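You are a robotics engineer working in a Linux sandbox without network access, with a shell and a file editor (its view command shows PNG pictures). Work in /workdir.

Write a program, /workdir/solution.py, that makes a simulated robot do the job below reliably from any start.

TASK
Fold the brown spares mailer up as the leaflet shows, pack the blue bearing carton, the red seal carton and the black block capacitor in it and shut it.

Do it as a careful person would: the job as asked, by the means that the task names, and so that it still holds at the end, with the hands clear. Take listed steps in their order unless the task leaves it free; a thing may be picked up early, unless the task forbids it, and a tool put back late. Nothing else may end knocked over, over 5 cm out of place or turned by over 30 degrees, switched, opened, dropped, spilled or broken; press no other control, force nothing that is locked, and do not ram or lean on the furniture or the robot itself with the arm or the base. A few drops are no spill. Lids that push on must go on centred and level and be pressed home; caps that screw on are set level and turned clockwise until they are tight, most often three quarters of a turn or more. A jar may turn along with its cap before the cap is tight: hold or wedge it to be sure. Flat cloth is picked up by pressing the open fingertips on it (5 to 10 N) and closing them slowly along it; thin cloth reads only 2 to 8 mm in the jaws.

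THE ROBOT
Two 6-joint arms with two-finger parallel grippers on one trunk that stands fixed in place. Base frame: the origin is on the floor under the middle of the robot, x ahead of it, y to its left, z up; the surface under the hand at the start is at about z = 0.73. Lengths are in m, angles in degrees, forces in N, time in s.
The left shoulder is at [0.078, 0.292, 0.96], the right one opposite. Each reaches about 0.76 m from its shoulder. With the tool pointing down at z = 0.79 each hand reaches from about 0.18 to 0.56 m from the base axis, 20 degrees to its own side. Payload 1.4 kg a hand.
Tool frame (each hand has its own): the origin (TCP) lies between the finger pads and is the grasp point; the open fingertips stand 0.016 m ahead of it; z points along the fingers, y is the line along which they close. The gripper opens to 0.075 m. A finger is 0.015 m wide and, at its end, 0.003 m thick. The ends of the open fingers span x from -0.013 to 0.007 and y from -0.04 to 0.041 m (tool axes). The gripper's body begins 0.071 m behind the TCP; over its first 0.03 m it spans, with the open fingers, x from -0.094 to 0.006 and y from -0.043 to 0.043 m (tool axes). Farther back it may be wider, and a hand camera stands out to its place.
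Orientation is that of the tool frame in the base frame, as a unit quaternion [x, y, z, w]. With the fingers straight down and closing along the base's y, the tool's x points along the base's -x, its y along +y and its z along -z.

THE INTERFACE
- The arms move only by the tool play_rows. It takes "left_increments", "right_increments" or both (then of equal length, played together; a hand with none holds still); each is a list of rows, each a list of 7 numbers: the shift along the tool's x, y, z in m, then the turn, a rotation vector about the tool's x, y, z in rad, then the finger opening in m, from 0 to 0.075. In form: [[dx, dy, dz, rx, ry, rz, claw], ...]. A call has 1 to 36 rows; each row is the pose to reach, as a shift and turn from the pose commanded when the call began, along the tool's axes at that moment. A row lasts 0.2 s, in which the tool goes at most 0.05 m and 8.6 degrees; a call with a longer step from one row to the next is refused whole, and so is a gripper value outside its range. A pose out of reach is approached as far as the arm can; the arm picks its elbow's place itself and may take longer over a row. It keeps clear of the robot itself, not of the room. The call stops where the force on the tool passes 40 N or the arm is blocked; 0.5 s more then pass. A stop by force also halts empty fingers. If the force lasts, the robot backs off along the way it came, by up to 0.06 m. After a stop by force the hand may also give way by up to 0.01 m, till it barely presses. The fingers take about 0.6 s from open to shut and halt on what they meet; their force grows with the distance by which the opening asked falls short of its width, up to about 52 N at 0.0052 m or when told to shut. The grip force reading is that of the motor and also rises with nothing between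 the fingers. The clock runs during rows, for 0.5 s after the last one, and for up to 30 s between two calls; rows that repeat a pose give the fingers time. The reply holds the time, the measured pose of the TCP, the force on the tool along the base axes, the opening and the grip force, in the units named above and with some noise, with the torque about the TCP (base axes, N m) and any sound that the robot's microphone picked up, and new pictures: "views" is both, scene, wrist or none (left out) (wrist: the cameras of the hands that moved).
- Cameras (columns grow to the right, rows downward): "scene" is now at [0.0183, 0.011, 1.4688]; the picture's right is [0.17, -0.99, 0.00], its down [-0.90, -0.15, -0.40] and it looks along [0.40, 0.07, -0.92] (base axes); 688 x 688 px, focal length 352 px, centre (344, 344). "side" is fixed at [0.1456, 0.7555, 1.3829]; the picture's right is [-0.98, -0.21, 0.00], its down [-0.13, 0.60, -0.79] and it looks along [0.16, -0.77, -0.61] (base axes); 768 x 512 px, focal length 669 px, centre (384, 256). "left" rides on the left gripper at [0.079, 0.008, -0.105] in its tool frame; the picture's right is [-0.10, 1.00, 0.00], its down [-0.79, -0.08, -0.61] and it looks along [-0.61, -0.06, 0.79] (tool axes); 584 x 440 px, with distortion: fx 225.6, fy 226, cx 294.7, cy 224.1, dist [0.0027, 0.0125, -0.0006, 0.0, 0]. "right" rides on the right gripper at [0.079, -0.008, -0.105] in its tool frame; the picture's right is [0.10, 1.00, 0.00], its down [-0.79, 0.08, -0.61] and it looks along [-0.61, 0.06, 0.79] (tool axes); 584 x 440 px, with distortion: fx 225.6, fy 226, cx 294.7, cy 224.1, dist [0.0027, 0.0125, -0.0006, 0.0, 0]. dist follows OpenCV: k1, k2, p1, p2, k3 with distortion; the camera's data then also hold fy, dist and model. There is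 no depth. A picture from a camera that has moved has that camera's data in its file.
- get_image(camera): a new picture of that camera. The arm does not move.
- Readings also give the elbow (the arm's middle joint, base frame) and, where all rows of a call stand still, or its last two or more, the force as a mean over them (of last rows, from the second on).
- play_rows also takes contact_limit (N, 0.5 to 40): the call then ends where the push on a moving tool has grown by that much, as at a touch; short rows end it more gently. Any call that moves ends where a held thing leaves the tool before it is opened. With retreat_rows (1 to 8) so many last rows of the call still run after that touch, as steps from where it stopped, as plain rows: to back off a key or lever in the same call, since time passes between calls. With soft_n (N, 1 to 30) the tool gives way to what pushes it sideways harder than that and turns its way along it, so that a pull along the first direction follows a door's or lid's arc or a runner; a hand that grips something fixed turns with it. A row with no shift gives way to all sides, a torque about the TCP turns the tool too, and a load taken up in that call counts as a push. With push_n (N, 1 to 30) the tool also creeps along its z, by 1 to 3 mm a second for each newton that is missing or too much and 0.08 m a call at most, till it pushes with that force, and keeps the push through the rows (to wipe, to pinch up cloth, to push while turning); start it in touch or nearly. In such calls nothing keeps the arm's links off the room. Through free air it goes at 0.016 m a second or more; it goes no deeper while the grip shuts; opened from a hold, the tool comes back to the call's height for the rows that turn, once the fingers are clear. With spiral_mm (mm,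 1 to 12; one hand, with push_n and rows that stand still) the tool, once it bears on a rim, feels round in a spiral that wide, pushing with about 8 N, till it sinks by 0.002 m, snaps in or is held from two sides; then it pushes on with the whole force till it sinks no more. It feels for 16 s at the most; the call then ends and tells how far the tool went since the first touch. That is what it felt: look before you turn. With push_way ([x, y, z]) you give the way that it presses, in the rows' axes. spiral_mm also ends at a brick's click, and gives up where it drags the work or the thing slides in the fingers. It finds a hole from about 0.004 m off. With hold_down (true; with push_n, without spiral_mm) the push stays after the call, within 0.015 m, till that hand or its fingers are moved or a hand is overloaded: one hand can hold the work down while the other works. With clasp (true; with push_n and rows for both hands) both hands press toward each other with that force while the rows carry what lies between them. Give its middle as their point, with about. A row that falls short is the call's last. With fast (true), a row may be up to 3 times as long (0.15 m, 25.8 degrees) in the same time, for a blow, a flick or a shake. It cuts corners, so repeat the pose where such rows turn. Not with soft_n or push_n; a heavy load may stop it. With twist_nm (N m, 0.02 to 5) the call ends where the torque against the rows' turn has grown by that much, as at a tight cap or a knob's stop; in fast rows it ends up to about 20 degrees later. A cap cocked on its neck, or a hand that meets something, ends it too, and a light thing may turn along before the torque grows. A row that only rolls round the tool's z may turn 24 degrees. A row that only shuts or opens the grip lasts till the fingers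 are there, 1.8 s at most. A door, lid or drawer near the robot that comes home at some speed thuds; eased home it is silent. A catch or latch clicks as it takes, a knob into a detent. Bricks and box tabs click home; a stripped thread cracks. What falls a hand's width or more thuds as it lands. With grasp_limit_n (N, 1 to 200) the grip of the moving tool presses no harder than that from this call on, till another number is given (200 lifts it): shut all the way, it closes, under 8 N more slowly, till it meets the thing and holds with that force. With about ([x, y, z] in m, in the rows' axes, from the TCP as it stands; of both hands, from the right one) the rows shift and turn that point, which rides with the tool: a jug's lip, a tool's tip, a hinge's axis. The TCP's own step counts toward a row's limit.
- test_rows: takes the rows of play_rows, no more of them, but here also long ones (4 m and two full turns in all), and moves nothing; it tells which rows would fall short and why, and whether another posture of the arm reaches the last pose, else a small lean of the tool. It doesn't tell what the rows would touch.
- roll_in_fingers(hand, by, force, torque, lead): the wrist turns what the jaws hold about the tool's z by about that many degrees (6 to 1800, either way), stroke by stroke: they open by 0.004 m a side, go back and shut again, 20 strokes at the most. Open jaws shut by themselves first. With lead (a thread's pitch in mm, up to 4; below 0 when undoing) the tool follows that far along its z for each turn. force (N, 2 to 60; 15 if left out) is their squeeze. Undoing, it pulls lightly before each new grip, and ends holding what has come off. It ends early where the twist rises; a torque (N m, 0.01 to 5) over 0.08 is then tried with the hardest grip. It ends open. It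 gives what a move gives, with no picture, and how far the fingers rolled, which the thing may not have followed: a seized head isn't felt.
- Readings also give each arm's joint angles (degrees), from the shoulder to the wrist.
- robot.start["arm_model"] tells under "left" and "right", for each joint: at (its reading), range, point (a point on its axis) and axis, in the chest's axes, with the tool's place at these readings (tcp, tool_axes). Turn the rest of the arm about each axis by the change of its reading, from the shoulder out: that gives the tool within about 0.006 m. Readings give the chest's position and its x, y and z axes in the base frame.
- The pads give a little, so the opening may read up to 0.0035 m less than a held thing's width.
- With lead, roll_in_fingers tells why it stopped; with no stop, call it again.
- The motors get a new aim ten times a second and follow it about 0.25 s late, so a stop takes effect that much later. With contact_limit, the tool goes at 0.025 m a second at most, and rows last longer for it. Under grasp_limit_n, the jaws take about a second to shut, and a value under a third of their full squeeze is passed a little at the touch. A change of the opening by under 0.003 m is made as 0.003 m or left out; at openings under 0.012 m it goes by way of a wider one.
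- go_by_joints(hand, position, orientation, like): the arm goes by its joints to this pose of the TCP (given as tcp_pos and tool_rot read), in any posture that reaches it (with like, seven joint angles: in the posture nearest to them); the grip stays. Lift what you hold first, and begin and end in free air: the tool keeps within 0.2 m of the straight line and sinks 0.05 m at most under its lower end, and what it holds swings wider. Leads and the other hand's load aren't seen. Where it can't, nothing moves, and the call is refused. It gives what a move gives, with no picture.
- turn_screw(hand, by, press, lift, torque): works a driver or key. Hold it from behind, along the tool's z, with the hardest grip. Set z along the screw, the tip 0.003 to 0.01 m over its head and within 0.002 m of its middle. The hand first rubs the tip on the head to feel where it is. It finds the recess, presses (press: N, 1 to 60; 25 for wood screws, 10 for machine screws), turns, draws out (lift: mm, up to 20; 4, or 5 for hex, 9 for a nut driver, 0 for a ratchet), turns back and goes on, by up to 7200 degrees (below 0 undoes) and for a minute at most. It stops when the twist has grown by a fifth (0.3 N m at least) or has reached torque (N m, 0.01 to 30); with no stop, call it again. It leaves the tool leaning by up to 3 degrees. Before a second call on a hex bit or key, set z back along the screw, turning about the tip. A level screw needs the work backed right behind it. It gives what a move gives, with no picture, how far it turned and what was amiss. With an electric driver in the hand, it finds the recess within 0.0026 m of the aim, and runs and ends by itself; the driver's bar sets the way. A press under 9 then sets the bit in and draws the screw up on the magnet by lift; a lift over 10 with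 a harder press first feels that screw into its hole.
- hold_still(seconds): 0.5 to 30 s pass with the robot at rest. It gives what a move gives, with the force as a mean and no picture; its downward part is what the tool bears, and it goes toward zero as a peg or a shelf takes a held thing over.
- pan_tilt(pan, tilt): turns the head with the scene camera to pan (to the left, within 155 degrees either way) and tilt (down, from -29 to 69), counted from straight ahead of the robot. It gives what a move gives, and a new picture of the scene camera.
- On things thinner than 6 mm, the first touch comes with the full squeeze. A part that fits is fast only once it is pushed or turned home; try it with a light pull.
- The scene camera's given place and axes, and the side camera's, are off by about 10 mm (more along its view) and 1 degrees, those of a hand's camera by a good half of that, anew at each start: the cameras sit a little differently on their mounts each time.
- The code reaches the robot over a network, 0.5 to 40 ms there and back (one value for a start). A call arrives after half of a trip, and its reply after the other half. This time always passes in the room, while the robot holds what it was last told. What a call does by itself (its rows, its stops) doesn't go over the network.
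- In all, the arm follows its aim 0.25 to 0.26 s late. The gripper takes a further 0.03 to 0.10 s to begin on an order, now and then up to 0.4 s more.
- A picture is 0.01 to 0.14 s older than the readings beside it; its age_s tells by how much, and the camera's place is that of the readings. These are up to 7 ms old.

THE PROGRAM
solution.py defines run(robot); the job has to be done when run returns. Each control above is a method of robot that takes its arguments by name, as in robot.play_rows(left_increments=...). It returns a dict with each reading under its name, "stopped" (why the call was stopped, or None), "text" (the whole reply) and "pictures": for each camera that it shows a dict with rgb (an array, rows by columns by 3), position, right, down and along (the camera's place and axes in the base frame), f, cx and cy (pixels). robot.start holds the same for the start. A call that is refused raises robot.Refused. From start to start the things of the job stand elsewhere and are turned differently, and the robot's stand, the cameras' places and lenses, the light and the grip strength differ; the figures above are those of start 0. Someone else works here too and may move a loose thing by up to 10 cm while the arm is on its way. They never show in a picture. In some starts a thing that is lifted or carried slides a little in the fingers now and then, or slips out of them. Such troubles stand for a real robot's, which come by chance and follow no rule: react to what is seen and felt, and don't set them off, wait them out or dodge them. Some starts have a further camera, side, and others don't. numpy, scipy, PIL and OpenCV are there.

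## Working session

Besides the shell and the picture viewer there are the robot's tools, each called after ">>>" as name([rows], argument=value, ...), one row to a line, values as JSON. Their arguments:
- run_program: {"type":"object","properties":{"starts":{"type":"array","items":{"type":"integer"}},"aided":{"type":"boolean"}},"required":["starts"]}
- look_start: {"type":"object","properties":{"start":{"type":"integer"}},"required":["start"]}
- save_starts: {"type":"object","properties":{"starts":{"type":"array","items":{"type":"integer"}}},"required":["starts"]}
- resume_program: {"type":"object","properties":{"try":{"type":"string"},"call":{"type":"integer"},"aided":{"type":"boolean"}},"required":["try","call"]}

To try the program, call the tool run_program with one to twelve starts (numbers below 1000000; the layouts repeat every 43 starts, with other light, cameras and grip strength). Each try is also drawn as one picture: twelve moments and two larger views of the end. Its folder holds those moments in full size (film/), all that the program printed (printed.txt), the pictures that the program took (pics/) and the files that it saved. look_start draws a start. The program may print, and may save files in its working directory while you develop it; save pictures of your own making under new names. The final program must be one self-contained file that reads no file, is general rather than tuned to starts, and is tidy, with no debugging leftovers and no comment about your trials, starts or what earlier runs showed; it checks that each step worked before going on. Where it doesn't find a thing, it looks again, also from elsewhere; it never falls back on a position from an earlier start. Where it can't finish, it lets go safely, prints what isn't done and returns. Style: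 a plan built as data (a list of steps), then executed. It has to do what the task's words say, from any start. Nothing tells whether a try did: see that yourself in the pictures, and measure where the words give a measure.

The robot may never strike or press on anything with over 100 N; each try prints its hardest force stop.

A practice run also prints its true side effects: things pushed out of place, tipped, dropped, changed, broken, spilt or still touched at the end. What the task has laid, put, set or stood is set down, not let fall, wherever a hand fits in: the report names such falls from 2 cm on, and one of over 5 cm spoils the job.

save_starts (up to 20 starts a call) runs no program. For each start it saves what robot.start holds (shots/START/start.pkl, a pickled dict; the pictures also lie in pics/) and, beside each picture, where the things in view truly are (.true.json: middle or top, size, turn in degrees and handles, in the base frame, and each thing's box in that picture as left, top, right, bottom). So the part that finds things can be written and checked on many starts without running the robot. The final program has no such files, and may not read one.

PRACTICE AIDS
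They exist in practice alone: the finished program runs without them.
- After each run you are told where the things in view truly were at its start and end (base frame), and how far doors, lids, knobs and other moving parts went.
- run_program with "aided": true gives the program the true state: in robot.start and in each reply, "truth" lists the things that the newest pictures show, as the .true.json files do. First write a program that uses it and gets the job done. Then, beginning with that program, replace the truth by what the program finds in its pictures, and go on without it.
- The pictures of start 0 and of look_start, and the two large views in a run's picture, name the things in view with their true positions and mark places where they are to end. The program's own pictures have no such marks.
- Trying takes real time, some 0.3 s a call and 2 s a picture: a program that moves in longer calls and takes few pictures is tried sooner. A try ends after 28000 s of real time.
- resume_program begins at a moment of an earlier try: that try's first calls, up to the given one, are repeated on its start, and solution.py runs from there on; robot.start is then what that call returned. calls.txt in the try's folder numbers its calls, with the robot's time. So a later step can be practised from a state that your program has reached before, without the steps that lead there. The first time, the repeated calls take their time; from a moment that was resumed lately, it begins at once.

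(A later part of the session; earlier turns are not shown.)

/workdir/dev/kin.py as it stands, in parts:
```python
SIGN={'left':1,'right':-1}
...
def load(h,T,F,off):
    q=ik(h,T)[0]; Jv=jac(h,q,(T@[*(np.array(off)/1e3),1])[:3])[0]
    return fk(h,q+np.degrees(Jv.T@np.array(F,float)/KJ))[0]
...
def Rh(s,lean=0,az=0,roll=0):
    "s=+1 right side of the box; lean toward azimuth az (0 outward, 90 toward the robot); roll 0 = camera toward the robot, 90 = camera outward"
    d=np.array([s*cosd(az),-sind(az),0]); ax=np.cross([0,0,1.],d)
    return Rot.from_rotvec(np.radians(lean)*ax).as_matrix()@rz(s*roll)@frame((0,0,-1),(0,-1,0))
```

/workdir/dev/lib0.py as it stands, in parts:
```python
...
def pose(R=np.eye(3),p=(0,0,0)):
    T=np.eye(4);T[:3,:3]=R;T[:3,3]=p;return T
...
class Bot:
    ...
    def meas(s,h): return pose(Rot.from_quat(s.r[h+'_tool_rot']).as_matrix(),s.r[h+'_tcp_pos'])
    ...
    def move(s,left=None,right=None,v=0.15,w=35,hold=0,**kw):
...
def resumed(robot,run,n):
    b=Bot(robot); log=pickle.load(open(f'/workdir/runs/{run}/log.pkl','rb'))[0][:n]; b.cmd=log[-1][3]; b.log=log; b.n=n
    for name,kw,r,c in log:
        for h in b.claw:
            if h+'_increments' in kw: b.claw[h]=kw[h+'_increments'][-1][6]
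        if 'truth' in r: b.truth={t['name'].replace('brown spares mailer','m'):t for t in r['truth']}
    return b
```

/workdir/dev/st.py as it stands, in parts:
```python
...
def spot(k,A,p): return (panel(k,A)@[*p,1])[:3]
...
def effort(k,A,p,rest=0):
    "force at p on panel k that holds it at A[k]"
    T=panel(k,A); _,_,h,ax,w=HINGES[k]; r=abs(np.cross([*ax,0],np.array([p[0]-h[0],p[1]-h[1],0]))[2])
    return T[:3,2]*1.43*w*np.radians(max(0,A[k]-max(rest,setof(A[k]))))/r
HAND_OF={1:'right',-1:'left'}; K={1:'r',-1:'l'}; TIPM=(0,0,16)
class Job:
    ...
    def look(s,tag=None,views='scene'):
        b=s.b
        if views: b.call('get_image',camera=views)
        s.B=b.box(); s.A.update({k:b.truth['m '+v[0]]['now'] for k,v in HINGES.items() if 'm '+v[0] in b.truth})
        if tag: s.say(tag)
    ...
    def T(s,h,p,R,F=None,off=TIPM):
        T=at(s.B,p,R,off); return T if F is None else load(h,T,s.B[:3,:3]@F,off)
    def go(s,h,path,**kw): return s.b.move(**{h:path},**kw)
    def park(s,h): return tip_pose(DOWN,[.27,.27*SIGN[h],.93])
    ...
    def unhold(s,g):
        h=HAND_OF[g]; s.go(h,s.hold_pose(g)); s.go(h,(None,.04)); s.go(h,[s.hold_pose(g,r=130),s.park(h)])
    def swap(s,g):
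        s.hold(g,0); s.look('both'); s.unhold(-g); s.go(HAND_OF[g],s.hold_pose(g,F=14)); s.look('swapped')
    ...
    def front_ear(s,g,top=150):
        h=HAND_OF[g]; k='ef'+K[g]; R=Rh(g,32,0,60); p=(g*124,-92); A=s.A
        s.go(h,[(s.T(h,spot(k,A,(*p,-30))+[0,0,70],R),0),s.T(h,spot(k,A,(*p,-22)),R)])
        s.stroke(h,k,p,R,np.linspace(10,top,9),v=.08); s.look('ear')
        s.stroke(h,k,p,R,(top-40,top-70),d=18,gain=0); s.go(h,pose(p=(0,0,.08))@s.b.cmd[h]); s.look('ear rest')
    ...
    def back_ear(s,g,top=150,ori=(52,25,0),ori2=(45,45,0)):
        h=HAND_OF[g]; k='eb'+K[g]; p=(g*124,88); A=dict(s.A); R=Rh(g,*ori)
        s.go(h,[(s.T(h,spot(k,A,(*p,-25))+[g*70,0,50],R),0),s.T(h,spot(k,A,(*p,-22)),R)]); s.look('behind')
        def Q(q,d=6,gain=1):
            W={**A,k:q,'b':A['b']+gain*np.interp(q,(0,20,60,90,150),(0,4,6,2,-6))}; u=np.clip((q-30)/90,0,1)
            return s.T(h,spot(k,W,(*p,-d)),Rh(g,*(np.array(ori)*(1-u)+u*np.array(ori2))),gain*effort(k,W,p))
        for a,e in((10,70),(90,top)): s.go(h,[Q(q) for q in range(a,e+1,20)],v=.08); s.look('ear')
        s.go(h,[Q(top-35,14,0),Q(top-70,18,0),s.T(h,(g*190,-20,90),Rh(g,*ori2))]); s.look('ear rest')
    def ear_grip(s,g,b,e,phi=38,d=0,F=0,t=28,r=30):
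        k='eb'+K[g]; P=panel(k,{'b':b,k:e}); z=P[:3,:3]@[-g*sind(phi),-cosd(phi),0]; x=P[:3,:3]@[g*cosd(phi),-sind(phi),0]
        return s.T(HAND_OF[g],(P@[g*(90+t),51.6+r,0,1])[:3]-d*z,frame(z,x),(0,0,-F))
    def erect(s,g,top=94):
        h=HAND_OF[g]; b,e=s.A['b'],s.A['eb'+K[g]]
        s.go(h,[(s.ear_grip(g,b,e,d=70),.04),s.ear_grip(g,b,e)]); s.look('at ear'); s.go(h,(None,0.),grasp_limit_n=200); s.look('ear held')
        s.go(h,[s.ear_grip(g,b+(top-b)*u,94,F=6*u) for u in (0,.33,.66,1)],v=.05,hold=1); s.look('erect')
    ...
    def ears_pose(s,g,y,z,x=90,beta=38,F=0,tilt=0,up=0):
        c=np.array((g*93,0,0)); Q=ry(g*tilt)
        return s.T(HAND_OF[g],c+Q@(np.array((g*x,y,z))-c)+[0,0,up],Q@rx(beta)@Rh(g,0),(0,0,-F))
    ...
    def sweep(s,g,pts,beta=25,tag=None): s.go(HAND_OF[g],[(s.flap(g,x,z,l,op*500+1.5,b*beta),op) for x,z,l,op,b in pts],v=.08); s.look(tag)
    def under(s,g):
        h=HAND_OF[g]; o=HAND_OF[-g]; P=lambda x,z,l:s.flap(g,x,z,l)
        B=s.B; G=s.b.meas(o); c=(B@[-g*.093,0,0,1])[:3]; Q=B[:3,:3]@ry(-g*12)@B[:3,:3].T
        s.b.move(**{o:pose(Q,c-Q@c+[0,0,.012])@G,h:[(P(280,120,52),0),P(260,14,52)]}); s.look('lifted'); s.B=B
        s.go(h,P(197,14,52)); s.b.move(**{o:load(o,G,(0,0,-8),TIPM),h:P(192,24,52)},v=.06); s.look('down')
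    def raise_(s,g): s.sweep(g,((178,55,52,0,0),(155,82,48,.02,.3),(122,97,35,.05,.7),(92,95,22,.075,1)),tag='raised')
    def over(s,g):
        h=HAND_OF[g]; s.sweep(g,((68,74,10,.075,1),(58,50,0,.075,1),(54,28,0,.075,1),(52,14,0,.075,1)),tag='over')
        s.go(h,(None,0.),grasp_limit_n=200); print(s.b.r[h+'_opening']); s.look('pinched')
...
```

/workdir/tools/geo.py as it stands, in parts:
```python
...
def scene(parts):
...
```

```bash
cd /workdir; python - <<'E'
s=open('dev/st.py').read()
s+='''    def back_ear(s,g,ori=(52,25,0),ori2=(45,45,0),low=33):
        h=HAND_OF[g]; k='eb'+K[g]; p=(g*124,90); A=dict(s.A); R=Rh(g,*ori); A[k]=0
        e=spot(k,A,(g*124,95,-18)); e[2]=max(e[2],12)
        s.go(h,[(s.T(h,e+[g*70,0,50],R),0),s.T(h,e,R)]); s.look('behind')
        def Q(q,d=6,gain=1):
            W={**A,k:q,'b':np.interp(q,(0,20,60,90,140,175),(A['b'],A['b']+4,A['b']+8,A['b']+4,46,low))}; u=np.clip((q-30)/90,0,1)
            return s.T(h,spot(k,W,(*p,-d)),Rh(g,*(np.array(ori)*(1-u)+u*np.array(ori2))),gain*effort(k,W,p))
        for a,e in((10,70),(95,175)): s.go(h,[Q(q) for q in range(a,e+1,20)],v=.08); s.look('ear')
        s.go(h,[Q(140,14,0),Q(100,18,0),Q(75,18,0),s.T(h,(g*190,-20,90),Rh(g,*ori2))]); s.look('ear rest')
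    def drag(s,g):
        h=HAND_OF[g]
        s.go(h,[(s.ears_pose(g,-5,65,92),.032),s.ears_pose(g,14,26,92)]); s.look('at')
        s.go(h,(s.ears_pose(g,14,26,91),.014)); s.go(h,(s.ears_pose(g,14,26,90),0),grasp_limit_n=6); s.look('light')
        for y,z,F in((12,18,3),(9,10,6)): s.go(h,s.ears_pose(g,y,z,F=F),v=.03,hold=1); s.look('drag')
        s.go(h,(None,0.),grasp_limit_n=200); s.go(h,s.ears_pose(g,7,8,F=3)); s.look('hard')
'''
s=s.replace("b,e=s.A['b'],s.A['eb'+K[g]]","b,e=s.A['b'],84").replace("d=70),.04),s.ear_grip(g,b,e)]","d=70),.05),s.ear_grip(g,b,e)]")
open('dev/st.py','w').write(s)
E
cat > dev/e21.py <<'E'
def run(robot):
    b=resumed(robot,'034_start29',119); J=Job(b)
    J.back_ear(1); J.front_ear(1,168); J.swap(1); J.back_ear(-1); J.front_ear(-1,165)
    J.go('left',J.ears_pose(-1,-30,150,100)); J.erect(-1); J.go('left',(None,.03)); J.drag(-1)
    if J.A['b']<84: return
    J.unhold(1); J.look('front free'); J.under(1); J.raise_(1); J.over(1)
    if b.r['right_opening']>.011 or J.A['or']<80: return
    J.go('left',(None,.016)); J.go('left',[b.cmd['left']@pose(p=(0,0,-.12)),J.park('left')]); J.look('ears free')
    J.under(-1); J.raise_(-1); J.over(-1)
    b.move(left=(None,.04),right=(None,.04)); b.move(**{h:[b.cmd[h]@pose(p=(0,0,-.1)),J.park(h)] for h in SIGN}); J.look('free')
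E
cat dev/lib0.py dev/kin.py dev/st.py dev/e21.py > solution.py
```

```text
(no output)
```

>>> resume_program(try="034_start29", call=119, aided=true)

```text
start 29: the program ran to its end; ended at 391 s after 90 calls; force stops 0; side effects: none; picture: runs/043_start29/film.png
truly, at the start (base frame, m): brown spares mailer middle [0.42, -0.002, 0.731], turned -89.0 degrees; blue bearing carton middle [0.528, 0.243, 0.738], turned 72.0 degrees; brown spares mailer inside top [0.424, -0.002, 0.733], turned -89.0 degrees; red seal carton middle [0.53, 0.33, 0.74], turned -118.0 degrees; black block capacitor middle [0.648, -0.285, 0.739], turned 131.0 degrees; brown spares mailer right front ear middle [0.341, -0.116, 0.731], turned to -0.0 degrees (shut 90.0, open 0.0); brown spares mailer right wall top middle [0.424, -0.161, 0.731], turned to -0.0 degrees (shut 90.0, open 0.0); brown spares mailer right outer wall middle [0.423, -0.127, 0.731], turned to -0.0 degrees (shut 90.0, open 0.0); brown spares mailer right inner wall middle [0.425, -0.195, 0.731], turned to -0.0 degrees (shut 90.0, open 0.0); brown spares mailer right back ear middle [0.504, -0.112, 0.731], turned to 0.0 degrees (shut 90.0, open 0.0); brown spares mailer front wall middle [0.337, -0.004, 0.731], turned to 0.0 degrees (shut 90.0, open 0.0); brown spares mailer back wall middle [0.503, 0.001, 0.731], turned to -0.0 degrees (shut 90.0, open 0.0); brown spares mailer right lid wing middle [0.587, -0.102, 0.731], turned to 0.0 degrees (shut 90.0, open 0.0); large former block middle [0.42, 0.49, 0.736], turned -8.0 degrees; brown spares mailer left front ear middle [0.335, 0.109, 0.731], turned to -0.0 degrees (shut 90.0, open 0.0); brown spares mailer lid middle [0.584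, 0.003, 0.731], turned to -0.0 degrees (shut 90.0, open 0.0)
truly, at the end (base frame, m): brown spares mailer middle [0.263, -0.001, 0.778], turned -91.0 degrees; blue bearing carton middle [0.528, 0.243, 0.738], turned 72.0 degrees; brown spares mailer inside top [0.266, -0.001, 0.775], turned -91.0 degrees; red seal carton middle [0.53, 0.33, 0.74], turned -118.0 degrees; black block capacitor middle [0.648, -0.285, 0.739], turned 131.0 degrees; brown spares mailer right front ear middle [0.265, -0.097, 0.853], turned to 75.0 degrees (shut 90.0, open 0.0); brown spares mailer left front ear middle [0.268, 0.09, 0.853], turned to 85.0 degrees (shut 90.0, open 0.0); brown spares mailer right wall top middle [0.31, -0.133, 0.801], turned to 45.7 degrees (shut 90.0, open 0.0); brown spares mailer left wall top middle [0.312, 0.131, 0.8], turned to 46.5 degrees (shut 90.0, open 0.0); brown spares mailer right outer wall middle [0.285, -0.114, 0.789], turned to 52.3 degrees (shut 90.0, open 0.0); brown spares mailer left outer wall middle [0.287, 0.112, 0.788], turned to 50.2 degrees (shut 90.0, open 0.0); brown spares mailer left inner wall middle [0.326, 0.103, 0.807], turned to 60.0 degrees (shut 90.0, open 0.0); brown spares mailer right inner wall middle [0.324, -0.104, 0.807], turned to 61.2 degrees (shut 90.0, open 0.0); brown spares mailer right back ear middle [0.314, -0.093, 0.754], turned to 86.2 degrees (shut 90.0, open 0.0); brown spares mailer left back ear middle [0.316, 0.09, 0.754], turned to 84.3 degrees (shut 90.0, open 0.0); brown spares mailer front wall middle [0.245, -0.001, 0.856], turned to 30.5 degrees (shut 90.0, open 0.0)
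truly, parts that move: brown spares mailer right front ear turns from 90 (shut) to 0 (open) degrees: -0 at the start, -5.1 to 172 on the way, 75 at the end; brown spares mailer right wall top turns from 90 (shut) to 0 (open) degrees: -0 at the start, -0 to 99.1 on the way, 45.7 at the end; brown spares mailer right outer wall turns from 90 (shut) to 0 (open) degrees: -0 at the start, -0 to 90.4 on the way, 52.3 at the end; brown spares mailer right inner wall turns from 90 (shut) to 0 (open) degrees: -0 at the start, -0 to 111.4 on the way, 61.2 at the end; brown spares mailer right back ear turns from 90 (shut) to 0 (open) degrees: 0 at the start, 0 to 172 on the way, 86.2 at the end; brown spares mailer front wall turns from 90 (shut) to 0 (open) degrees: 0 at the start, -38.1 to 88.6 on the way, 30.5 at the end; brown spares mailer back wall turns from 90 (shut) to 0 (open) degrees: -0 at the start, -0.2 to 140 on the way, 88.8 at the end; brown spares mailer right lid wing turns from 90 (shut) to 0 (open) degrees: 0 at the start, 0 to 0.3 on the way, 0.3 at the end
 -54  34][ 0 -1 15] 
170 light f=88 b=67 efl=90 ebl=91 efr=88 ebr=88 | 0.385 0.002 0.731 -92.0 0 | l[-91  14  26][-1 -1  3] r[ 60 -54  34][ 1  0 14] 
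172 drag f=88 b=80 efl=92 ebl=93 efr=88 ebr=88 | 0.385 0.002 0.731 -92.0 0 | l[-91   9  16][-1 -1  4] r[ 60 -54  34][ 0 -1 16] 
174 drag f=88 b=90 efl=90 ebl=90 efr=88 ebr=88 | 0.385 0.002 0.731 -92.0 0 | l[-92   4   7][-1 -1  2] r[ 60 -54  34][ 1 -1 14] 
177 hard f=88 b=90 efl=90 ebl=91 efr=88 ebr=88 | 0.385 0.002 0.731 -92.0 0 | l[-91   4   7][-2 -3  8] r[ 60 -54  34][ 1 -1 14] 
181 front free f=88 b=90 efl=91 ebl=91 efr=88 ebr=88 | 0.385 0.002 0.731 -92.0 0 | l[-91   5   7][-1  0  6] r[ 273 -107  200][0 1 0] 
183 lifted f=88 b=90 efl=91 ebl=91 ol=5 efr=88 ebr=88 | 0.38 0.006 0.757 -93.0 10 | l[-91   6  16][0 1 0] r[264   3  16][ 0 -1  0] 
186 down f=88 b=90 efl=91 ebl=91 efr=88 or=15 ebr=88 tr=8 ir=7 | 0.381 0.004 0.732 -94.0 0 | l[-91   4   6][-2 -5 14] r[196   6  23][ 1  1 -1] 
188 raised f=88 b=90 efl=91 ebl=91 efr=89 or=88 ebr=89 tr=5 ir=4 | 0.381 0.004 0.731 -94.0 0 | l[-90   4   6][-2 -5 14] r[129   1  82][0 0 0] 
190 over f=88 b=90 efl=91 ebl=91 efr=90 or=90 ebr=90 tr=99 ir=47 | 0.381 0.004 0.731 -94.0 0 | l[-90   4   6][-1 -4 12] r[86  0 17][-1 -1  4] 
0.0086
192 pinched f=89 b=90 efl=91 ebl=91 efr=90 or=90 ebr=90 tr=69 ir=111 | 0.382 0.002 0.731 -94.0 0 | l[-92   4   6][-2 -2 12] r[85 -2 17][ 1 -2  3] 
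195 ears free f=84 b=89 efl=88 ebl=84 efr=90 or=90 ebr=90 tr=70 ir=111 | 0.381 0.003 0.731 -93.0 0 | l[-263 -127  199][-1 -1 -1] r[86 -3 17][ 1 -2  6] 
197 lifted f=84 b=89 efl=88 ebl=84 efr=90 or=90 ebr=90 tr=69 ir=111 | 0.38 -0.001 0.757 -94.0 10 | l[-266  -10   13][ 0 -1  0] r[87 -2 28][ 0  0 -1] 
200 down f=83 b=89 efl=88 ebl=84 ol=12 tl=8 il=8 efr=90 or=90 ebr=90 tr=70 ir=110 | 0.38 0.0 0.732 -94.0 0 | l[-196   -6   21][-1  0  0] r[85 -4 16][ 4 -3 10] 
202 raised f=83 b=89 efl=89 ebl=89 ol=89 tl=6 il=4 efr=90 or=90 ebr=90 tr=70 ir=110 | 0.381 0.0 0.731 -94.0 0 | l[-128    1   81][0 1 0] r[85 -5 16][ 3 -3 11] 
204 over f=83 b=89 efl=90 ebl=90 ol=90 tl=90 il=53 efr=90 or=90 ebr=90 tr=70 ir=110 | 0.381 0.0 0.731 -94.0 0 | l[-87   0  17][0 1 2] r[85 -5 16][ 3 -4 10] 
0.0083
206 pinched f=83 b=89 efl=90 ebl=90 ol=90 tl=69 il=112 efr=90 or=90 ebr=90 tr=70 ir=110 | 0.381 0.0 0.731 -94.0 0 | l[-91  -2  15][-1  2  4] r[85 -5 16][ 3 -2 11] 
209 free f=30 b=89 efl=85 ebl=84 ol=50 tl=46 il=60 efr=75 or=52 ebr=86 tr=46 ir=61 | 0.263 -0.001 0.778 -91.0 65 | l[-270    2  198][ 1  0 -1] r[268  10 200][0 0 0]
```

```bash
cd /workdir; head -24 runs/043_start29/printed.txt | cut -c1-190
```

```text
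122 behind f=86 b=62 efl=-8 efr=-5 | 0.384 -0.001 0.732 -92.0 0 | l[-49 -55  31][1 0 4] r[125  89  33][ 1 -1  0] 
124 ear f=86 b=81 efl=-8 efr=-5 ebr=55 | 0.384 -0.001 0.732 -91.0 0 | l[-50 -55  31][0 0 4] r[109  36  47][2 1 1] 
126 ear f=86 b=30 efl=-8 efr=-5 ebr=172 | 0.383 0.0 0.732 -91.0 0 | l[-49 -54  31][1 1 4] r[62 80 29][ 2 -2  2] 
128 ear rest f=86 b=48 efl=-8 efr=-5 ebr=88 | 0.383 0.0 0.732 -91.0 0 | l[-49 -54  31][-1 -1  6] r[190 -21  90][0 2 0] 
131 ear f=86 b=49 efl=-8 efr=172 ebr=88 | 0.383 0.0 0.731 -91.0 0 | l[-50 -54  30][-1 -1  8] r[ 59 -47  41][1 3 2] 
134 ear rest f=86 b=49 efl=-8 efr=88 ebr=88 | 0.383 0.0 0.731 -91.0 0 | l[-50 -55  30][-1 -1  7] r[103 -20 123][ 0  1 -1] 
138 both f=87 b=49 efl=-8 efr=88 ebr=88 | 0.383 0.001 0.731 -91.0 0 | l[-50 -54  31][1 2 5] r[ 59 -54  35][ 3 -5  2] 
143 swapped f=88 b=50 efl=-8 efr=88 ebr=88 | 0.385 0.003 0.732 -91.0 0 | l[-265 -119  200][-1  0  0] r[ 61 -55  34][ 0 -1 17] 
145 behind f=88 b=49 efl=-8 efr=88 ebr=88 | 0.385 0.003 0.731 -91.0 0 | l[-125   97   24][-2  0  2] r[ 61 -56  34][ 1 -1 15] 
147 ear f=88 b=49 efl=-8 ebl=58 efr=88 ebr=88 | 0.385 0.003 0.732 -91.0 0 | l[-107   48   49][-1  2 -1] r[ 61 -56  34][ 0  0 17] 
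149 ear f=88 b=34 efl=-8 ebl=166 efr=88 ebr=88 | 0.385 0.003 0.731 -91.0 0 | l[-59  80  28][ 0 -2  0] r[ 61 -55  34][ 0 -1 16] 
151 ear rest f=88 b=48 efl=-8 ebl=166 efr=88 ebr=88 | 0.385 0.003 0.731 -91.0 0 | l[-188  -20   88][-1  1  0] r[ 61 -56  34][ 2 -1 17] 
154 ear f=88 b=49 efl=172 ebl=84 efr=88 ebr=88 | 0.386 0.002 0.731 -92.0 0 | l[-60 -43  40][-2  3  1] r[ 61 -55  34][ 2 -2 17] 
157 ear rest f=88 b=49 efl=88 ebl=84 efr=88 ebr=88 | 0.386 0.002 0.731 -92.0 0 | l[-105  -17  122][1 1 0] r[ 61 -55  34][ 2 -1 16] 
160 at ear f=88 b=47 efl=88 ebl=84 efr=88 ebr=88 | 0.386 0.002 0.731 -92.0 0 | l[-94  52  44][1 2 0] r[ 61 -55  34][ 1  0 16] 
162 ear held f=88 b=47 efl=88 ebl=83 efr=88 ebr=88 | 0.386 0.002 0.731 -92.0 0 | l[-93  52  43][0 2 2] r[ 61 -55  34][ 2  0 15] 
164 erect f=88 b=91 efl=88 ebl=93 efr=88 ebr=88 | 0.385 0.002 0.731 -92.0 0 | l[-89  23  28][0 4 0] r[ 60 -54  34][ 2 -1 16] 
167 at f=88 b=68 efl=88 ebl=84 efr=88 ebr=88 | 0.385 0.002 0.731 -92.0 0 | l[-93  13  26][ 0 -1  0] r[ 60 -54  34][ 0 -1 15] 
170 light f=88 b=67 efl=90 ebl=91 efr=88 ebr=88 | 0.385 0.002 0.731 -92.0 0 | l[-91  14  26][-1 -1  3] r[ 60 -54  34][ 1  0 14] 
172 drag f=88 b=80 efl=92 ebl=93 efr=88 ebr=88 | 0.385 0.002 0.731 -92.0 0 | l[-91   9  16][-1 -1  4] r[ 60 -54  34][ 0 -1 16] 
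174 drag f=88 b=90 efl=90 ebl=90 efr=88 ebr=88 | 0.385 0.002 0.731 -92.0 0 | l[-92   4   7][-1 -1  2] r[ 60 -54  34][ 1 -1 14] 
177 hard f=88 b=90 efl=90 ebl=91 efr=88 ebr=88 | 0.385 0.002 0.731 -92.0 0 | l[-91   4   7][-2 -3  8] r[ 60 -54  34][ 1 -1 14] 
181 front free f=88 b=90 efl=91 ebl=91 efr=88 ebr=88 | 0.385 0.002 0.731 -92.0 0 | l[-91   5   7][-1  0  6] r[ 273 -107  200][0 1 0] 
183 lifted f=88 b=90 efl=91 ebl=91 ol=5 efr=88 ebr=88 | 0.38 0.006 0.757 -93.0 10 | l[-91   6  16][0 1 0] r[264   3  16][ 0 -1  0] 
```

```bash
cd /workdir; grep -l click runs/*/printed.txt; grep -B9 -A6 click runs/032_start29/printed.txt | cut -c1-200; cat dev/e17.py dev/e18.py; grep -n "side effects\|click" runs/043_start29/printed.txt
```

```text
runs/032_start29/printed.txt
STOP stopped in row 1 (right hand): the held thing left the tool; the commanded pose is now the measured one []
0.024 0.0241 0.0
131 p f=88 efl=-8 efr=89 or=89 tr=79 ir=90 | 0.427 0.0 0.732 -87.0 0 | l[-48 -54  31][0 0 3] r[84 -1 15][-2  0 -1] 
STOP stopped in row 1 (right hand): the held thing left the tool; the commanded pose is now the measured one []
0.018 0.0178 6.0
133 p f=88 efl=-8 efr=89 or=90 tr=75 ir=96 | 0.427 -0.001 0.732 -87.0 0 | l[-49 -53  32][-1 -1  3] r[83 -1 14][1 1 0] 
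STOP stopped in row 1 (right hand): the held thing left the tool; the commanded pose is now the measured one []
0.012 0.0122 0.1
135 p f=88 efl=-8 efr=89 or=90 tr=80 ir=99 | 0.427 0.0 0.732 -87.0 0 | l[-48 -54  32][ 0 -1  2] r[85 -1 14][-1  2  0] 
  >> heard click
0 0.0083 53.7
  >> heard click
137 p f=88 efl=-8 efr=90 or=90 tr=81 ir=99 | 0.427 0.0 0.732 -87.0 0 | l[-48 -54  32][0 0 1] r[86 -1 14][ 1 -1  0] 
139 open f=88 efl=-8 efr=89 or=90 tr=81 ir=98 | 0.427 0.0 0.732 -87.0 0 | l[-48 -54  32][ 0 -1  0] r[86 -2 13][0 1 0] 
141 away f=88 efl=-8 efr=89 or=90 tr=81 ir=98 | 0.427 0.0 0.731 -87.0 0 | l[-48 -54  32][-1  0  2] r[ 262 -169  200][0 1 0] 
143 free f=88 efl=-8 efr=89 or=90 tr=81 ir=98 | 0.428 -0.008 0.732 -88.0 0 | l[-281 -144  199][ 0 -1 -1] r[ 257 -167  200][ 0  0 -1] 
def run(robot):
    b=resumed(robot,'031_start29',120); J=Job(b); J.rest_f=80; h='right'
    J.go(h,J.T(h,(92,0,13),Rh(1,0,90,0)),v=.03); J.look('low')
    for op in (.05,.04,.03,.024,.018,.012,0):
        J.go(h,(None,op),grasp_limit_n=200); print(op,b.r['right_opening'],b.r['right_finger_force']); J.look('p')
    b.move(right=(None,.04),views='both'); J.look('open')
    b.move(right=[pose(p=(-.02,0,.08))@b.cmd['right'],J.park('right')],views='both'); J.look('away'); J.unhold(-1); J.look('free')
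def run(robot):
    b=resumed(robot,'032_start29',143); J=Job(b); h='right'
    J.go(h,[(J.T(h,(89,10,110),Rh(1,0,90,0)),.04),J.T(h,(89,10,40),Rh(1,0,90,0))]); J.go(h,(None,0.),grasp_limit_n=200)
    J.go(h,J.T(h,(89,10,40),Rh(1,0,90,0),(0,0,-18))); J.look('held')
    h='left'; R=Rh(-1,40,0,90); B=J.B
    J.go(h,[(J.T(h,(-80,-30,110),R),0),J.T(h,(-30,-30,45),R)])
    for y in (-50,-58,-66,-74,-82,-90,-40):
        J.go(h,at(B,(-30,y,45),R),v=.04,hold=2); J.look(str(y))
```

```bash
cd /workdir; cat > dev/e21.py <<'E'
def run(robot):
    b=resumed(robot,'043_start29',191); J=Job(b); h='right'; T=b.meas(h)
    J.go(h,(None,0.),grasp_limit_n=8,hold=2); J.look('light')
    J.go(h,load(h,pose(p=(0,0,-.004))@T,(0,0,-8),TIPM),v=.02,hold=2); J.look('drag')
    J.go(h,(None,0.),grasp_limit_n=200); J.look('hard'); print(b.r[h+'_opening'])
    if J.A['tr']<78: return
    J.go(h,T)
    J.go('left',(None,.016)); J.go('left',[b.cmd['left']@pose(p=(0,0,-.12)),J.park('left')]); J.look('ears free')
    J.under(-1); J.raise_(-1); h='left'; g=-1
    J.sweep(g,((68,74,10,.075,1),(58,50,0,.075,1),(54,28,0,.075,1),(52,18,0,.075,1)),tag='over')
    J.go(h,(None,0.),grasp_limit_n=7.5,hold=4); print(b.r[h+'_opening']); J.look('slow')
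    J.go(h,(None,0.),grasp_limit_n=15,hold=2); print(b.r[h+'_opening']); J.look('15')
    T=b.meas(h); J.go(h,load(h,pose(p=(0,0,-.004))@T,(0,0,-10),TIPM),v=.02,hold=2); J.look('drag')
    J.go(h,(None,0.),grasp_limit_n=200); J.look('hard'); print(b.r[h+'_opening']); J.go(h,T)
    b.move(left=(None,.04),right=(None,.04)); b.move(**{h:[b.cmd[h]@pose(p=(0,0,-.1)),J.park(h)] for h in SIGN}); J.look('free')
E
cat dev/lib0.py dev/kin.py dev/st.py dev/e21.py > solution.py
```

```text
(no output)
```

>>> resume_program(try="043_start29", call=191, aided=true)

```text
start 29: the program ran to its end; ended at 405 s after 32 calls; force stops 0; side effects: none; picture: runs/044_start29/film.png
truly, at the start (base frame, m): brown spares mailer middle [0.42, -0.002, 0.731], turned -89.0 degrees; blue bearing carton middle [0.528, 0.243, 0.738], turned 72.0 degrees; brown spares mailer inside top [0.424, -0.002, 0.733], turned -89.0 degrees; red seal carton middle [0.53, 0.33, 0.74], turned -118.0 degrees; black block capacitor middle [0.648, -0.285, 0.739], turned 131.0 degrees; brown spares mailer right front ear middle [0.341, -0.116, 0.731], turned to -0.0 degrees (shut 90.0, open 0.0); brown spares mailer right wall top middle [0.424, -0.161, 0.731], turned to -0.0 degrees (shut 90.0, open 0.0); brown spares mailer right outer wall middle [0.423, -0.127, 0.731], turned to -0.0 degrees (shut 90.0, open 0.0); brown spares mailer right inner wall middle [0.425, -0.195, 0.731], turned to -0.0 degrees (shut 90.0, open 0.0); brown spares mailer right back ear middle [0.504, -0.112, 0.731], turned to 0.0 degrees (shut 90.0, open 0.0); brown spares mailer front wall middle [0.337, -0.004, 0.731], turned to 0.0 degrees (shut 90.0, open 0.0); brown spares mailer back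 wall middle [0.503, 0.001, 0.731], turned to -0.0 degrees (shut 90.0, open 0.0); brown spares mailer right lid wing middle [0.587, -0.102, 0.731], turned to 0.0 degrees (shut 90.0, open 0.0); large former block middle [0.42, 0.49, 0.736], turned -8.0 degrees; brown spares mailer left front ear middle [0.335, 0.109, 0.731], turned to -0.0 degrees (shut 90.0, open 0.0); brown spares mailer lid middle [0.584, 0.003, 0.731], turned to -0.0 degrees (shut 90.0, open 0.0)
truly, at the end (base frame, m): brown spares mailer middle [0.381, 0.003, 0.731], turned -94.0 degrees; blue bearing carton middle [0.528, 0.243, 0.738], turned 72.0 degrees; brown spares mailer inside top [0.385, 0.003, 0.733], turned -94.0 degrees; red seal carton middle [0.53, 0.33, 0.74], turned -118.0 degrees; black block capacitor middle [0.648, -0.285, 0.739], turned 131.0 degrees; brown spares mailer right lid wing middle [0.427, -0.105, 0.844], turned to 0.3 degrees (shut 90.0, open 0.0); brown spares mailer left lid wing middle [0.442, 0.104, 0.844], turned to -0.8 degrees (shut 90.0, open 0.0); brown spares mailer left wall top middle [0.387, 0.093, 0.795], turned to 79.5 degrees (shut 90.0, open 0.0); brown spares mailer right wall top middle [0.375, -0.087, 0.795], turned to 79.9 degrees (shut 90.0, open 0.0); brown spares mailer left front ear middle [0.357, 0.095, 0.763], turned to 89.4 degrees (shut 90.0, open 0.0); brown spares mailer right front ear middle [0.344, -0.085, 0.763], turned to 89.4 degrees (shut 90.0, open 0.0); brown spares mailer left outer wall middle [0.387, 0.096, 0.763], turned to 89.6 degrees (shut 90.0, open 0.0); brown spares mailer right outer wall middle [0.375, -0.09, 0.763], turned to 89.6 degrees (shut 90.0, open 0.0); brown spares mailer left inner wall middle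 [0.387, 0.089, 0.765], turned to 99.7 degrees (shut 90.0, open 0.0); brown spares mailer right inner wall middle [0.375, -0.083, 0.765], turned to 99.4 degrees (shut 90.0, open 0.0); brown spares mailer right back ear middle [0.404, -0.089, 0.762], turned to 89.5 degrees (shut 90.0, open 0.0)
truly, parts that move: brown spares mailer right front ear turns from 90 (shut) to 0 (open) degrees: -0 at the start, -5.1 to 172 on the way, 89.4 at the end; brown spares mailer right wall top turns from 90 (shut) to 0 (open) degrees: -0 at the start, -0 to 99.1 on the way, 79.9 at the end; brown spares mailer right outer wall turns from 90 (shut) to 0 (open) degrees: -0 at the start, -0 to 90.4 on the way, 89.6 at the end; brown spares mailer right inner wall turns from 90 (shut) to 0 (open) degrees: -0 at the start, -0 to 110.8 on the way, 99.4 at the end; brown spares mailer right back ear turns from 90 (shut) to 0 (open) degrees: 0 at the start, 0 to 172 on the way, 89.5 at the end; brown spares mailer front wall turns from 90 (shut) to 0 (open) degrees: 0 at the start, 0 to 88.6 on the way, 87 at the end; brown spares mailer back wall turns from 90 (shut) to 0 (open) degrees: -0 at the start, -0 to 91.2 on the way, 89.5 at the end; brown spares mailer right lid wing turns from 90 (shut) to 0 (open) degrees: 0 at the start, 0 to 0.3 on the way, 0.3 at the end
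194 light f=89 efl=91 ebl=91 efr=90 ebr=90 or=90 tr=70 ir=110 | 0.382 0.002 0.731 -94.0 0 | l[-92   4   6][-1 -3 12] r[85 -2 17][ 1 -2  3] 
  >> heard click
  >> heard click
196 drag f=89 efl=91 ebl=91 efr=90 ebr=90 or=90 tr=80 ir=100 | 0.382 0.002 0.731 -94.0 0 | l[-92   4   6][-2 -2 10] r[86 -2 14][ 1 -2 12] 
198 hard f=89 efl=91 ebl=91 efr=90 ebr=90 or=90 tr=80 ir=100 | 0.382 0.002 0.731 -94.0 0 | l[-92   4   6][-2 -2  9] r[86 -2 14][ 3 -1 13] 
0.0086
202 ears free f=86 efl=88 ebl=84 efr=90 ebr=90 or=90 tr=80 ir=100 b=90 | 0.38 0.006 0.732 -93.0 0 | l[-256 -124  200][ 0  0 -1] r[87 -2 17][ 0 -1  0] 
204 lifted f=86 efl=88 ebl=84 efr=90 ebr=90 or=90 tr=80 ir=101 b=90 | 0.38 0.0 0.759 -94.0 11 | l[-267  -10   13][-1  0  1] r[87 -3 28][-1  0 -1] 
207 down f=86 efl=88 ebl=84 ol=12 tl=8 efr=90 ebr=90 or=90 tr=80 ir=100 il=7 b=90 | 0.378 0.002 0.732 -94.0 1 | l[-198   -6   21][-1  1 -1] r[86 -4 15][ 4 -3  7] 
209 raised f=86 efl=90 ebl=90 ol=90 tl=6 efr=90 ebr=90 or=90 tr=80 ir=100 il=4 b=90 | 0.378 0.002 0.732 -94.0 1 | l[-128    2   81][-1  1  1] r[85 -4 15][ 2 -2  8] 
211 over f=86 efl=90 ebl=90 ol=90 tl=99 efr=90 ebr=90 or=90 tr=80 ir=100 il=41 b=90 | 0.378 0.002 0.732 -94.0 1 | l[-87   0  21][1 1 2] r[85 -4 15][ 2 -3  7] 
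0.0251
213 slow f=86 efl=89 ebl=89 ol=89 tl=98 efr=90 ebr=90 or=90 tr=80 ir=100 il=63 b=90 | 0.379 0.004 0.732 -94.0 1 | l[-84  -3  19][0 0 1] r[86 -4 15][ 2 -2  6] 
0.0244
215 15 f=86 efl=89 ebl=89 ol=89 tl=96 efr=90 ebr=90 or=90 tr=80 ir=100 il=65 b=90 | 0.379 0.004 0.732 -94.0 1 | l[-85  -3  19][-1  1  2] r[86 -4 15][ 1 -2  7] 
217 drag f=86 efl=89 ebl=89 ol=89 tl=96 efr=90 ebr=90 or=90 tr=80 ir=100 il=66 b=90 | 0.38 0.004 0.731 -94.0 0 | l[-85  -5  16][-2 -3 19] r[86 -4 15][ 2 -1  6] 
219 hard f=86 efl=90 ebl=90 ol=90 tl=77 efr=90 ebr=90 or=90 tr=80 ir=100 il=103 b=90 | 0.38 0.003 0.731 -94.0 0 | l[-91  -5  15][-2  0 17] r[86 -5 15][ 2 -2  6] 
0.0086
223 free f=86 efl=89 ebl=90 ol=90 tl=80 efr=89 ebr=90 or=90 tr=80 ir=99 il=100 b=90 | 0.381 0.003 0.731 -94.0 0 | l[-259 -128  198][-1 -2  0] r[278 -94 199][-1  0 -1]
```

```bash
cd /workdir; head -12 runs/044_start29/printed.txt | cut -c1-190
```

```text
194 light f=89 efl=91 ebl=91 efr=90 ebr=90 or=90 tr=70 ir=110 | 0.382 0.002 0.731 -94.0 0 | l[-92   4   6][-1 -3 12] r[85 -2 17][ 1 -2  3] 
  >> heard click
  >> heard click
196 drag f=89 efl=91 ebl=91 efr=90 ebr=90 or=90 tr=80 ir=100 | 0.382 0.002 0.731 -94.0 0 | l[-92   4   6][-2 -2 10] r[86 -2 14][ 1 -2 12] 
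198 hard f=89 efl=91 ebl=91 efr=90 ebr=90 or=90 tr=80 ir=100 | 0.382 0.002 0.731 -94.0 0 | l[-92   4   6][-2 -2  9] r[86 -2 14][ 3 -1 13] 
0.0086
202 ears free f=86 efl=88 ebl=84 efr=90 ebr=90 or=90 tr=80 ir=100 b=90 | 0.38 0.006 0.732 -93.0 0 | l[-256 -124  200][ 0  0 -1] r[87 -2 17][ 0 -1  0] 
204 lifted f=86 efl=88 ebl=84 efr=90 ebr=90 or=90 tr=80 ir=101 b=90 | 0.38 0.0 0.759 -94.0 11 | l[-267  -10   13][-1  0  1] r[87 -3 28][-1  0 -1] 
207 down f=86 efl=88 ebl=84 ol=12 tl=8 efr=90 ebr=90 or=90 tr=80 ir=100 il=7 b=90 | 0.378 0.002 0.732 -94.0 1 | l[-198   -6   21][-1  1 -1] r[86 -4 15][ 4 -3  7] 
209 raised f=86 efl=90 ebl=90 ol=90 tl=6 efr=90 ebr=90 or=90 tr=80 ir=100 il=4 b=90 | 0.378 0.002 0.732 -94.0 1 | l[-128    2   81][-1  1  1] r[85 -4 15][ 2 -2  8] 
211 over f=86 efl=90 ebl=90 ol=90 tl=99 efr=90 ebr=90 or=90 tr=80 ir=100 il=41 b=90 | 0.378 0.002 0.732 -94.0 1 | l[-87   0  21][1 1 2] r[85 -4 15][ 2 -3  7] 
0.0251
```

```bash
cd /workdir; ls runs/044_start29/pics | tail -4; python - <<'E'
import cv2,glob
f=sorted(glob.glob('/workdir/runs/044_start29/pics/*scene.png'))[-1]
a=cv2.imread(f)[230:470,230:470]; a=cv2.resize(a,None,fx=3,fy=3,interpolation=cv2.INTER_CUBIC)
cv2.imwrite('/tmp/a.png',a)
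E
ls pics; grep -n "click\|side eff" runs/044_start29/printed.txt; tail -5 runs/044_start29/calls.txt
```

```text
265_scene.json
265_scene.png
269_scene.json
269_scene.png
2:  >> heard click
3:  >> heard click
219 398.9 s get_image
220 399.7 s play_rows
221 402.1 s play_rows
222 405.1 s play_rows
223 405.1 s get_image
```

View /tmp/a.png

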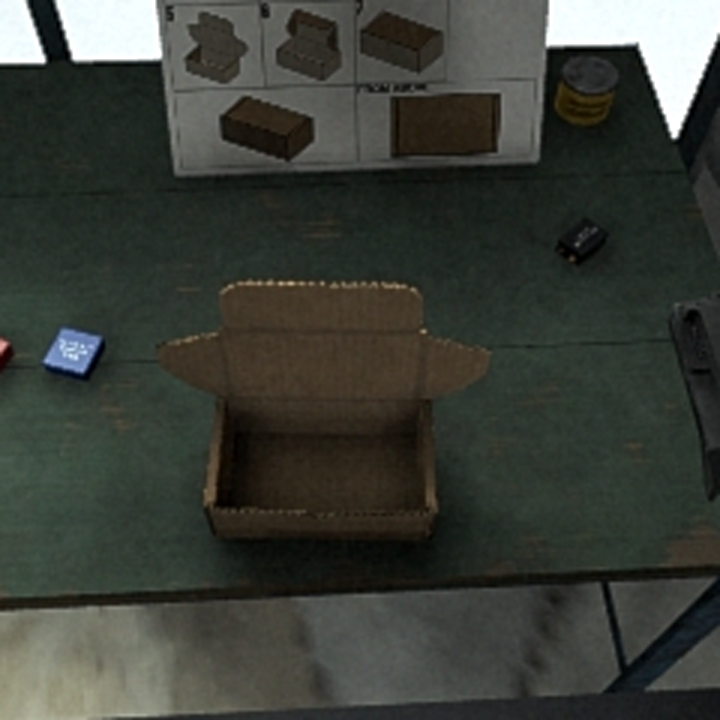

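```bash
cd /workdir; python - <<'E'
import pickle
log=pickle.load(open('runs/044_start29/log.pkl','rb'))[0]
for i,(n,kw,r,c) in enumerate(log[190:],191):
    if n!='get_image' and ('click' in r['text'] or i>216): print(i,n,[l for l in r['text'].split('\n') if 'heard' in l or 'click' in l],r['left_opening'],r['left_finger_force'])
print(log[194][2]['text'][:1500])
for t in log[-1][2]['truth']:
    if 'mailer' in t['name']: print(t)
E
```

```text
195 play_rows ['heard: click'] 0.0023 53.3
218 play_rows [] 0.0086 51.8
220 play_rows [] 0.0086 51.0
221 play_rows [] 0.0396 0.0
222 play_rows [] 0.0396 0.0
t: 373.4
left_tcp_pos: [0.3825, 0.0936, 0.7485]
left_tool_rot: [0.019, 0.947, -0.008, 0.32]
left_force: [-1.9, 1.8, 10.2]
left_mean force: [-1.13, 1.18, 9.69]
left_torque: [-0.08, -0.06, -0.02]
left_opening: 0.0023
left_finger_force: 53.3
left_joint angles: [38.4, 31.3, 0.0, 131.1, -14.1, 110.8, 30.1]
left_elbow: [0.1831, 0.202, 1.186]
right_tcp_pos: [0.3668, -0.0833, 0.7589]
right_tool_rot: [0.034, 0.974, -0.005, 0.223]
right_force: [-2.0, -0.4, 11.6]
right_mean force: [-2.4, -0.72, 12.23]
right_torque: [0.03, -0.09, 0.09]
right_opening: 0.0092
right_finger_force: 9.7
right_joint angles: [38.5, 31.4, 0.0, 120.7, 8.2, 106.9, 39.6]
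right_elbow: [0.1832, -0.2021, 1.1849]
right joints allow a turn about the tool's z of: [80.0, -30.0]
chest position: [-0.0004, -0.0002, 0.96]
chest axes: [[1.0, 0.0, 0.0003], [0.0, 1.0, 0.0], [-0.0003, 0.0, 1.0]]
head pan, tilt: [-3.5, 56.6]
heard: click
stops so far: 6, the hardest at 51 N
{'name': 'brown spares mailer', 'centre': [0.381, 0.003, 0.731], 'size': [0.186, 0.103, 0.003], 'yaw': -94.0, 'tilt': 0, 'foot_top_z': [0.73, 0.733]}
{'name': 'brown spares mailer inside', 'top': [0.385, 0.003, 0.733], 'size': [0.142, 0.076], 'yaw': -94.0}
{'name': 'brown spares mailer right lid wing', 'centre': [0.427, -0.105, 0.844], 'handles': [[0.426, -0.128, 0.854]], 'moves': 'turns', 'axis': [-0.04, 0.0, -1.0], 'pivot': [0.429, -0.082, 0.843], 'now': 0.3, 'shut_open': [90.0, 0.0]}
{'name': 'brown spares mailer left lid wing', 'centre': [0.442, 0.104, 0.844], 'handles': [[0.444, 0.127, 0.854]], 'moves': 'turns', 'axis': [0.04, 0.0, 1.0], 'pivot': [0.44, 0.081, 0.843], 'now': -0.8, 'shut_open': [90.0, 0.0]}
{'name': 'brown spares mailer left wall top', 'centre': [0.387, 0.093, 0.795], 'moves': 'turns', 'axis': [1.0, -0.07, 0.0], 'pivot': [0.387, 0.097, 0.795], 'now': 79.5, 'shut_open': [90.0, 0.0]}
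{'name': 'brown spares mailer right wall top', 'centre': [0.375, -0.087, 0.795], 'moves': 'turns', 'axis': [-1.0, 0.07, 0.0], 'pivot': [0.375, -0.09, 0.795], 'now': 79.9, 'shut_open': [90.0, 0.0]}
{'name': 'brown spares mailer left front ear', 'centre': [0.357, 0.095, 0.763], 'handles': [[0.374, 0.094, 0.76]], 'moves': 'turns', 'axis': [0.05, 0.0, -1.0], 'pivot': [0.334, 0.096, 0.764], 'now': 89.4, 'shut_open': [90.0, 0.0]}
{'name': 'brown spares mailer right front ear', 'centre': [0.344, -0.085, 0.763], 'handles': [[0.361, -0.086, 0.76]], 'moves': 'turns', 'axis': [-0.05, 0.0, 1.0], 'pivot': [0.322, -0.083, 0.764], 'now': 89.4, 'shut_open': [90.0, 0.0]}
{'name': 'brown spares mailer left outer wall', 'centre': [0.387, 0.096, 0.763], 'moves': 'turns', 'axis': [1.0, -0.07, 0.0], 'pivot': [0.387, 0.096, 0.731], 'now': 89.6, 'shut_open': [90.0, 0.0]}
{'name': 'brown spares mailer right outer wall', 'centre': [0.375, -0.09, 0.763], 'moves': 'turns', 'axis': [-1.0, 0.07, 0.0], 'pivot': [0.375, -0.09, 0.731], 'now': 89.6, 'shut_open': [90.0, 0.0]}
{'name': 'brown spares mailer left inner wall', 'centre': [0.387, 0.089, 0.765], 'handles': [[0.387, 0.089, 0.742]], 'moves': 'turns', 'axis': [1.0, -0.07, 0.0], 'pivot': [0.387, 0.09, 0.796], 'now': 99.7, 'shut_open': [90.0, 0.0]}
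{'name': 'brown spares mailer right inner wall', 'centre': [0.375, -0.083, 0.765], 'handles': [[0.375, -0.083, 0.742]], 'moves': 'turns', 'axis': [-1.0, 0.07, 0.0], 'pivot': [0.375, -0.084, 0.796], 'now': 99.4, 'shut_open': [90.0, 0.0]}
{'name': 'brown spares mailer right back ear', 'centre': [0.404, -0.089, 0.762], 'handles': [[0.387, -0.088, 0.758]], 'moves': 'turns', 'axis': [-0.01, 0.0, -1.0], 'pivot': [0.426, -0.09, 0.764], 'now': 89.5, 'shut_open': [90.0, 0.0]}
```

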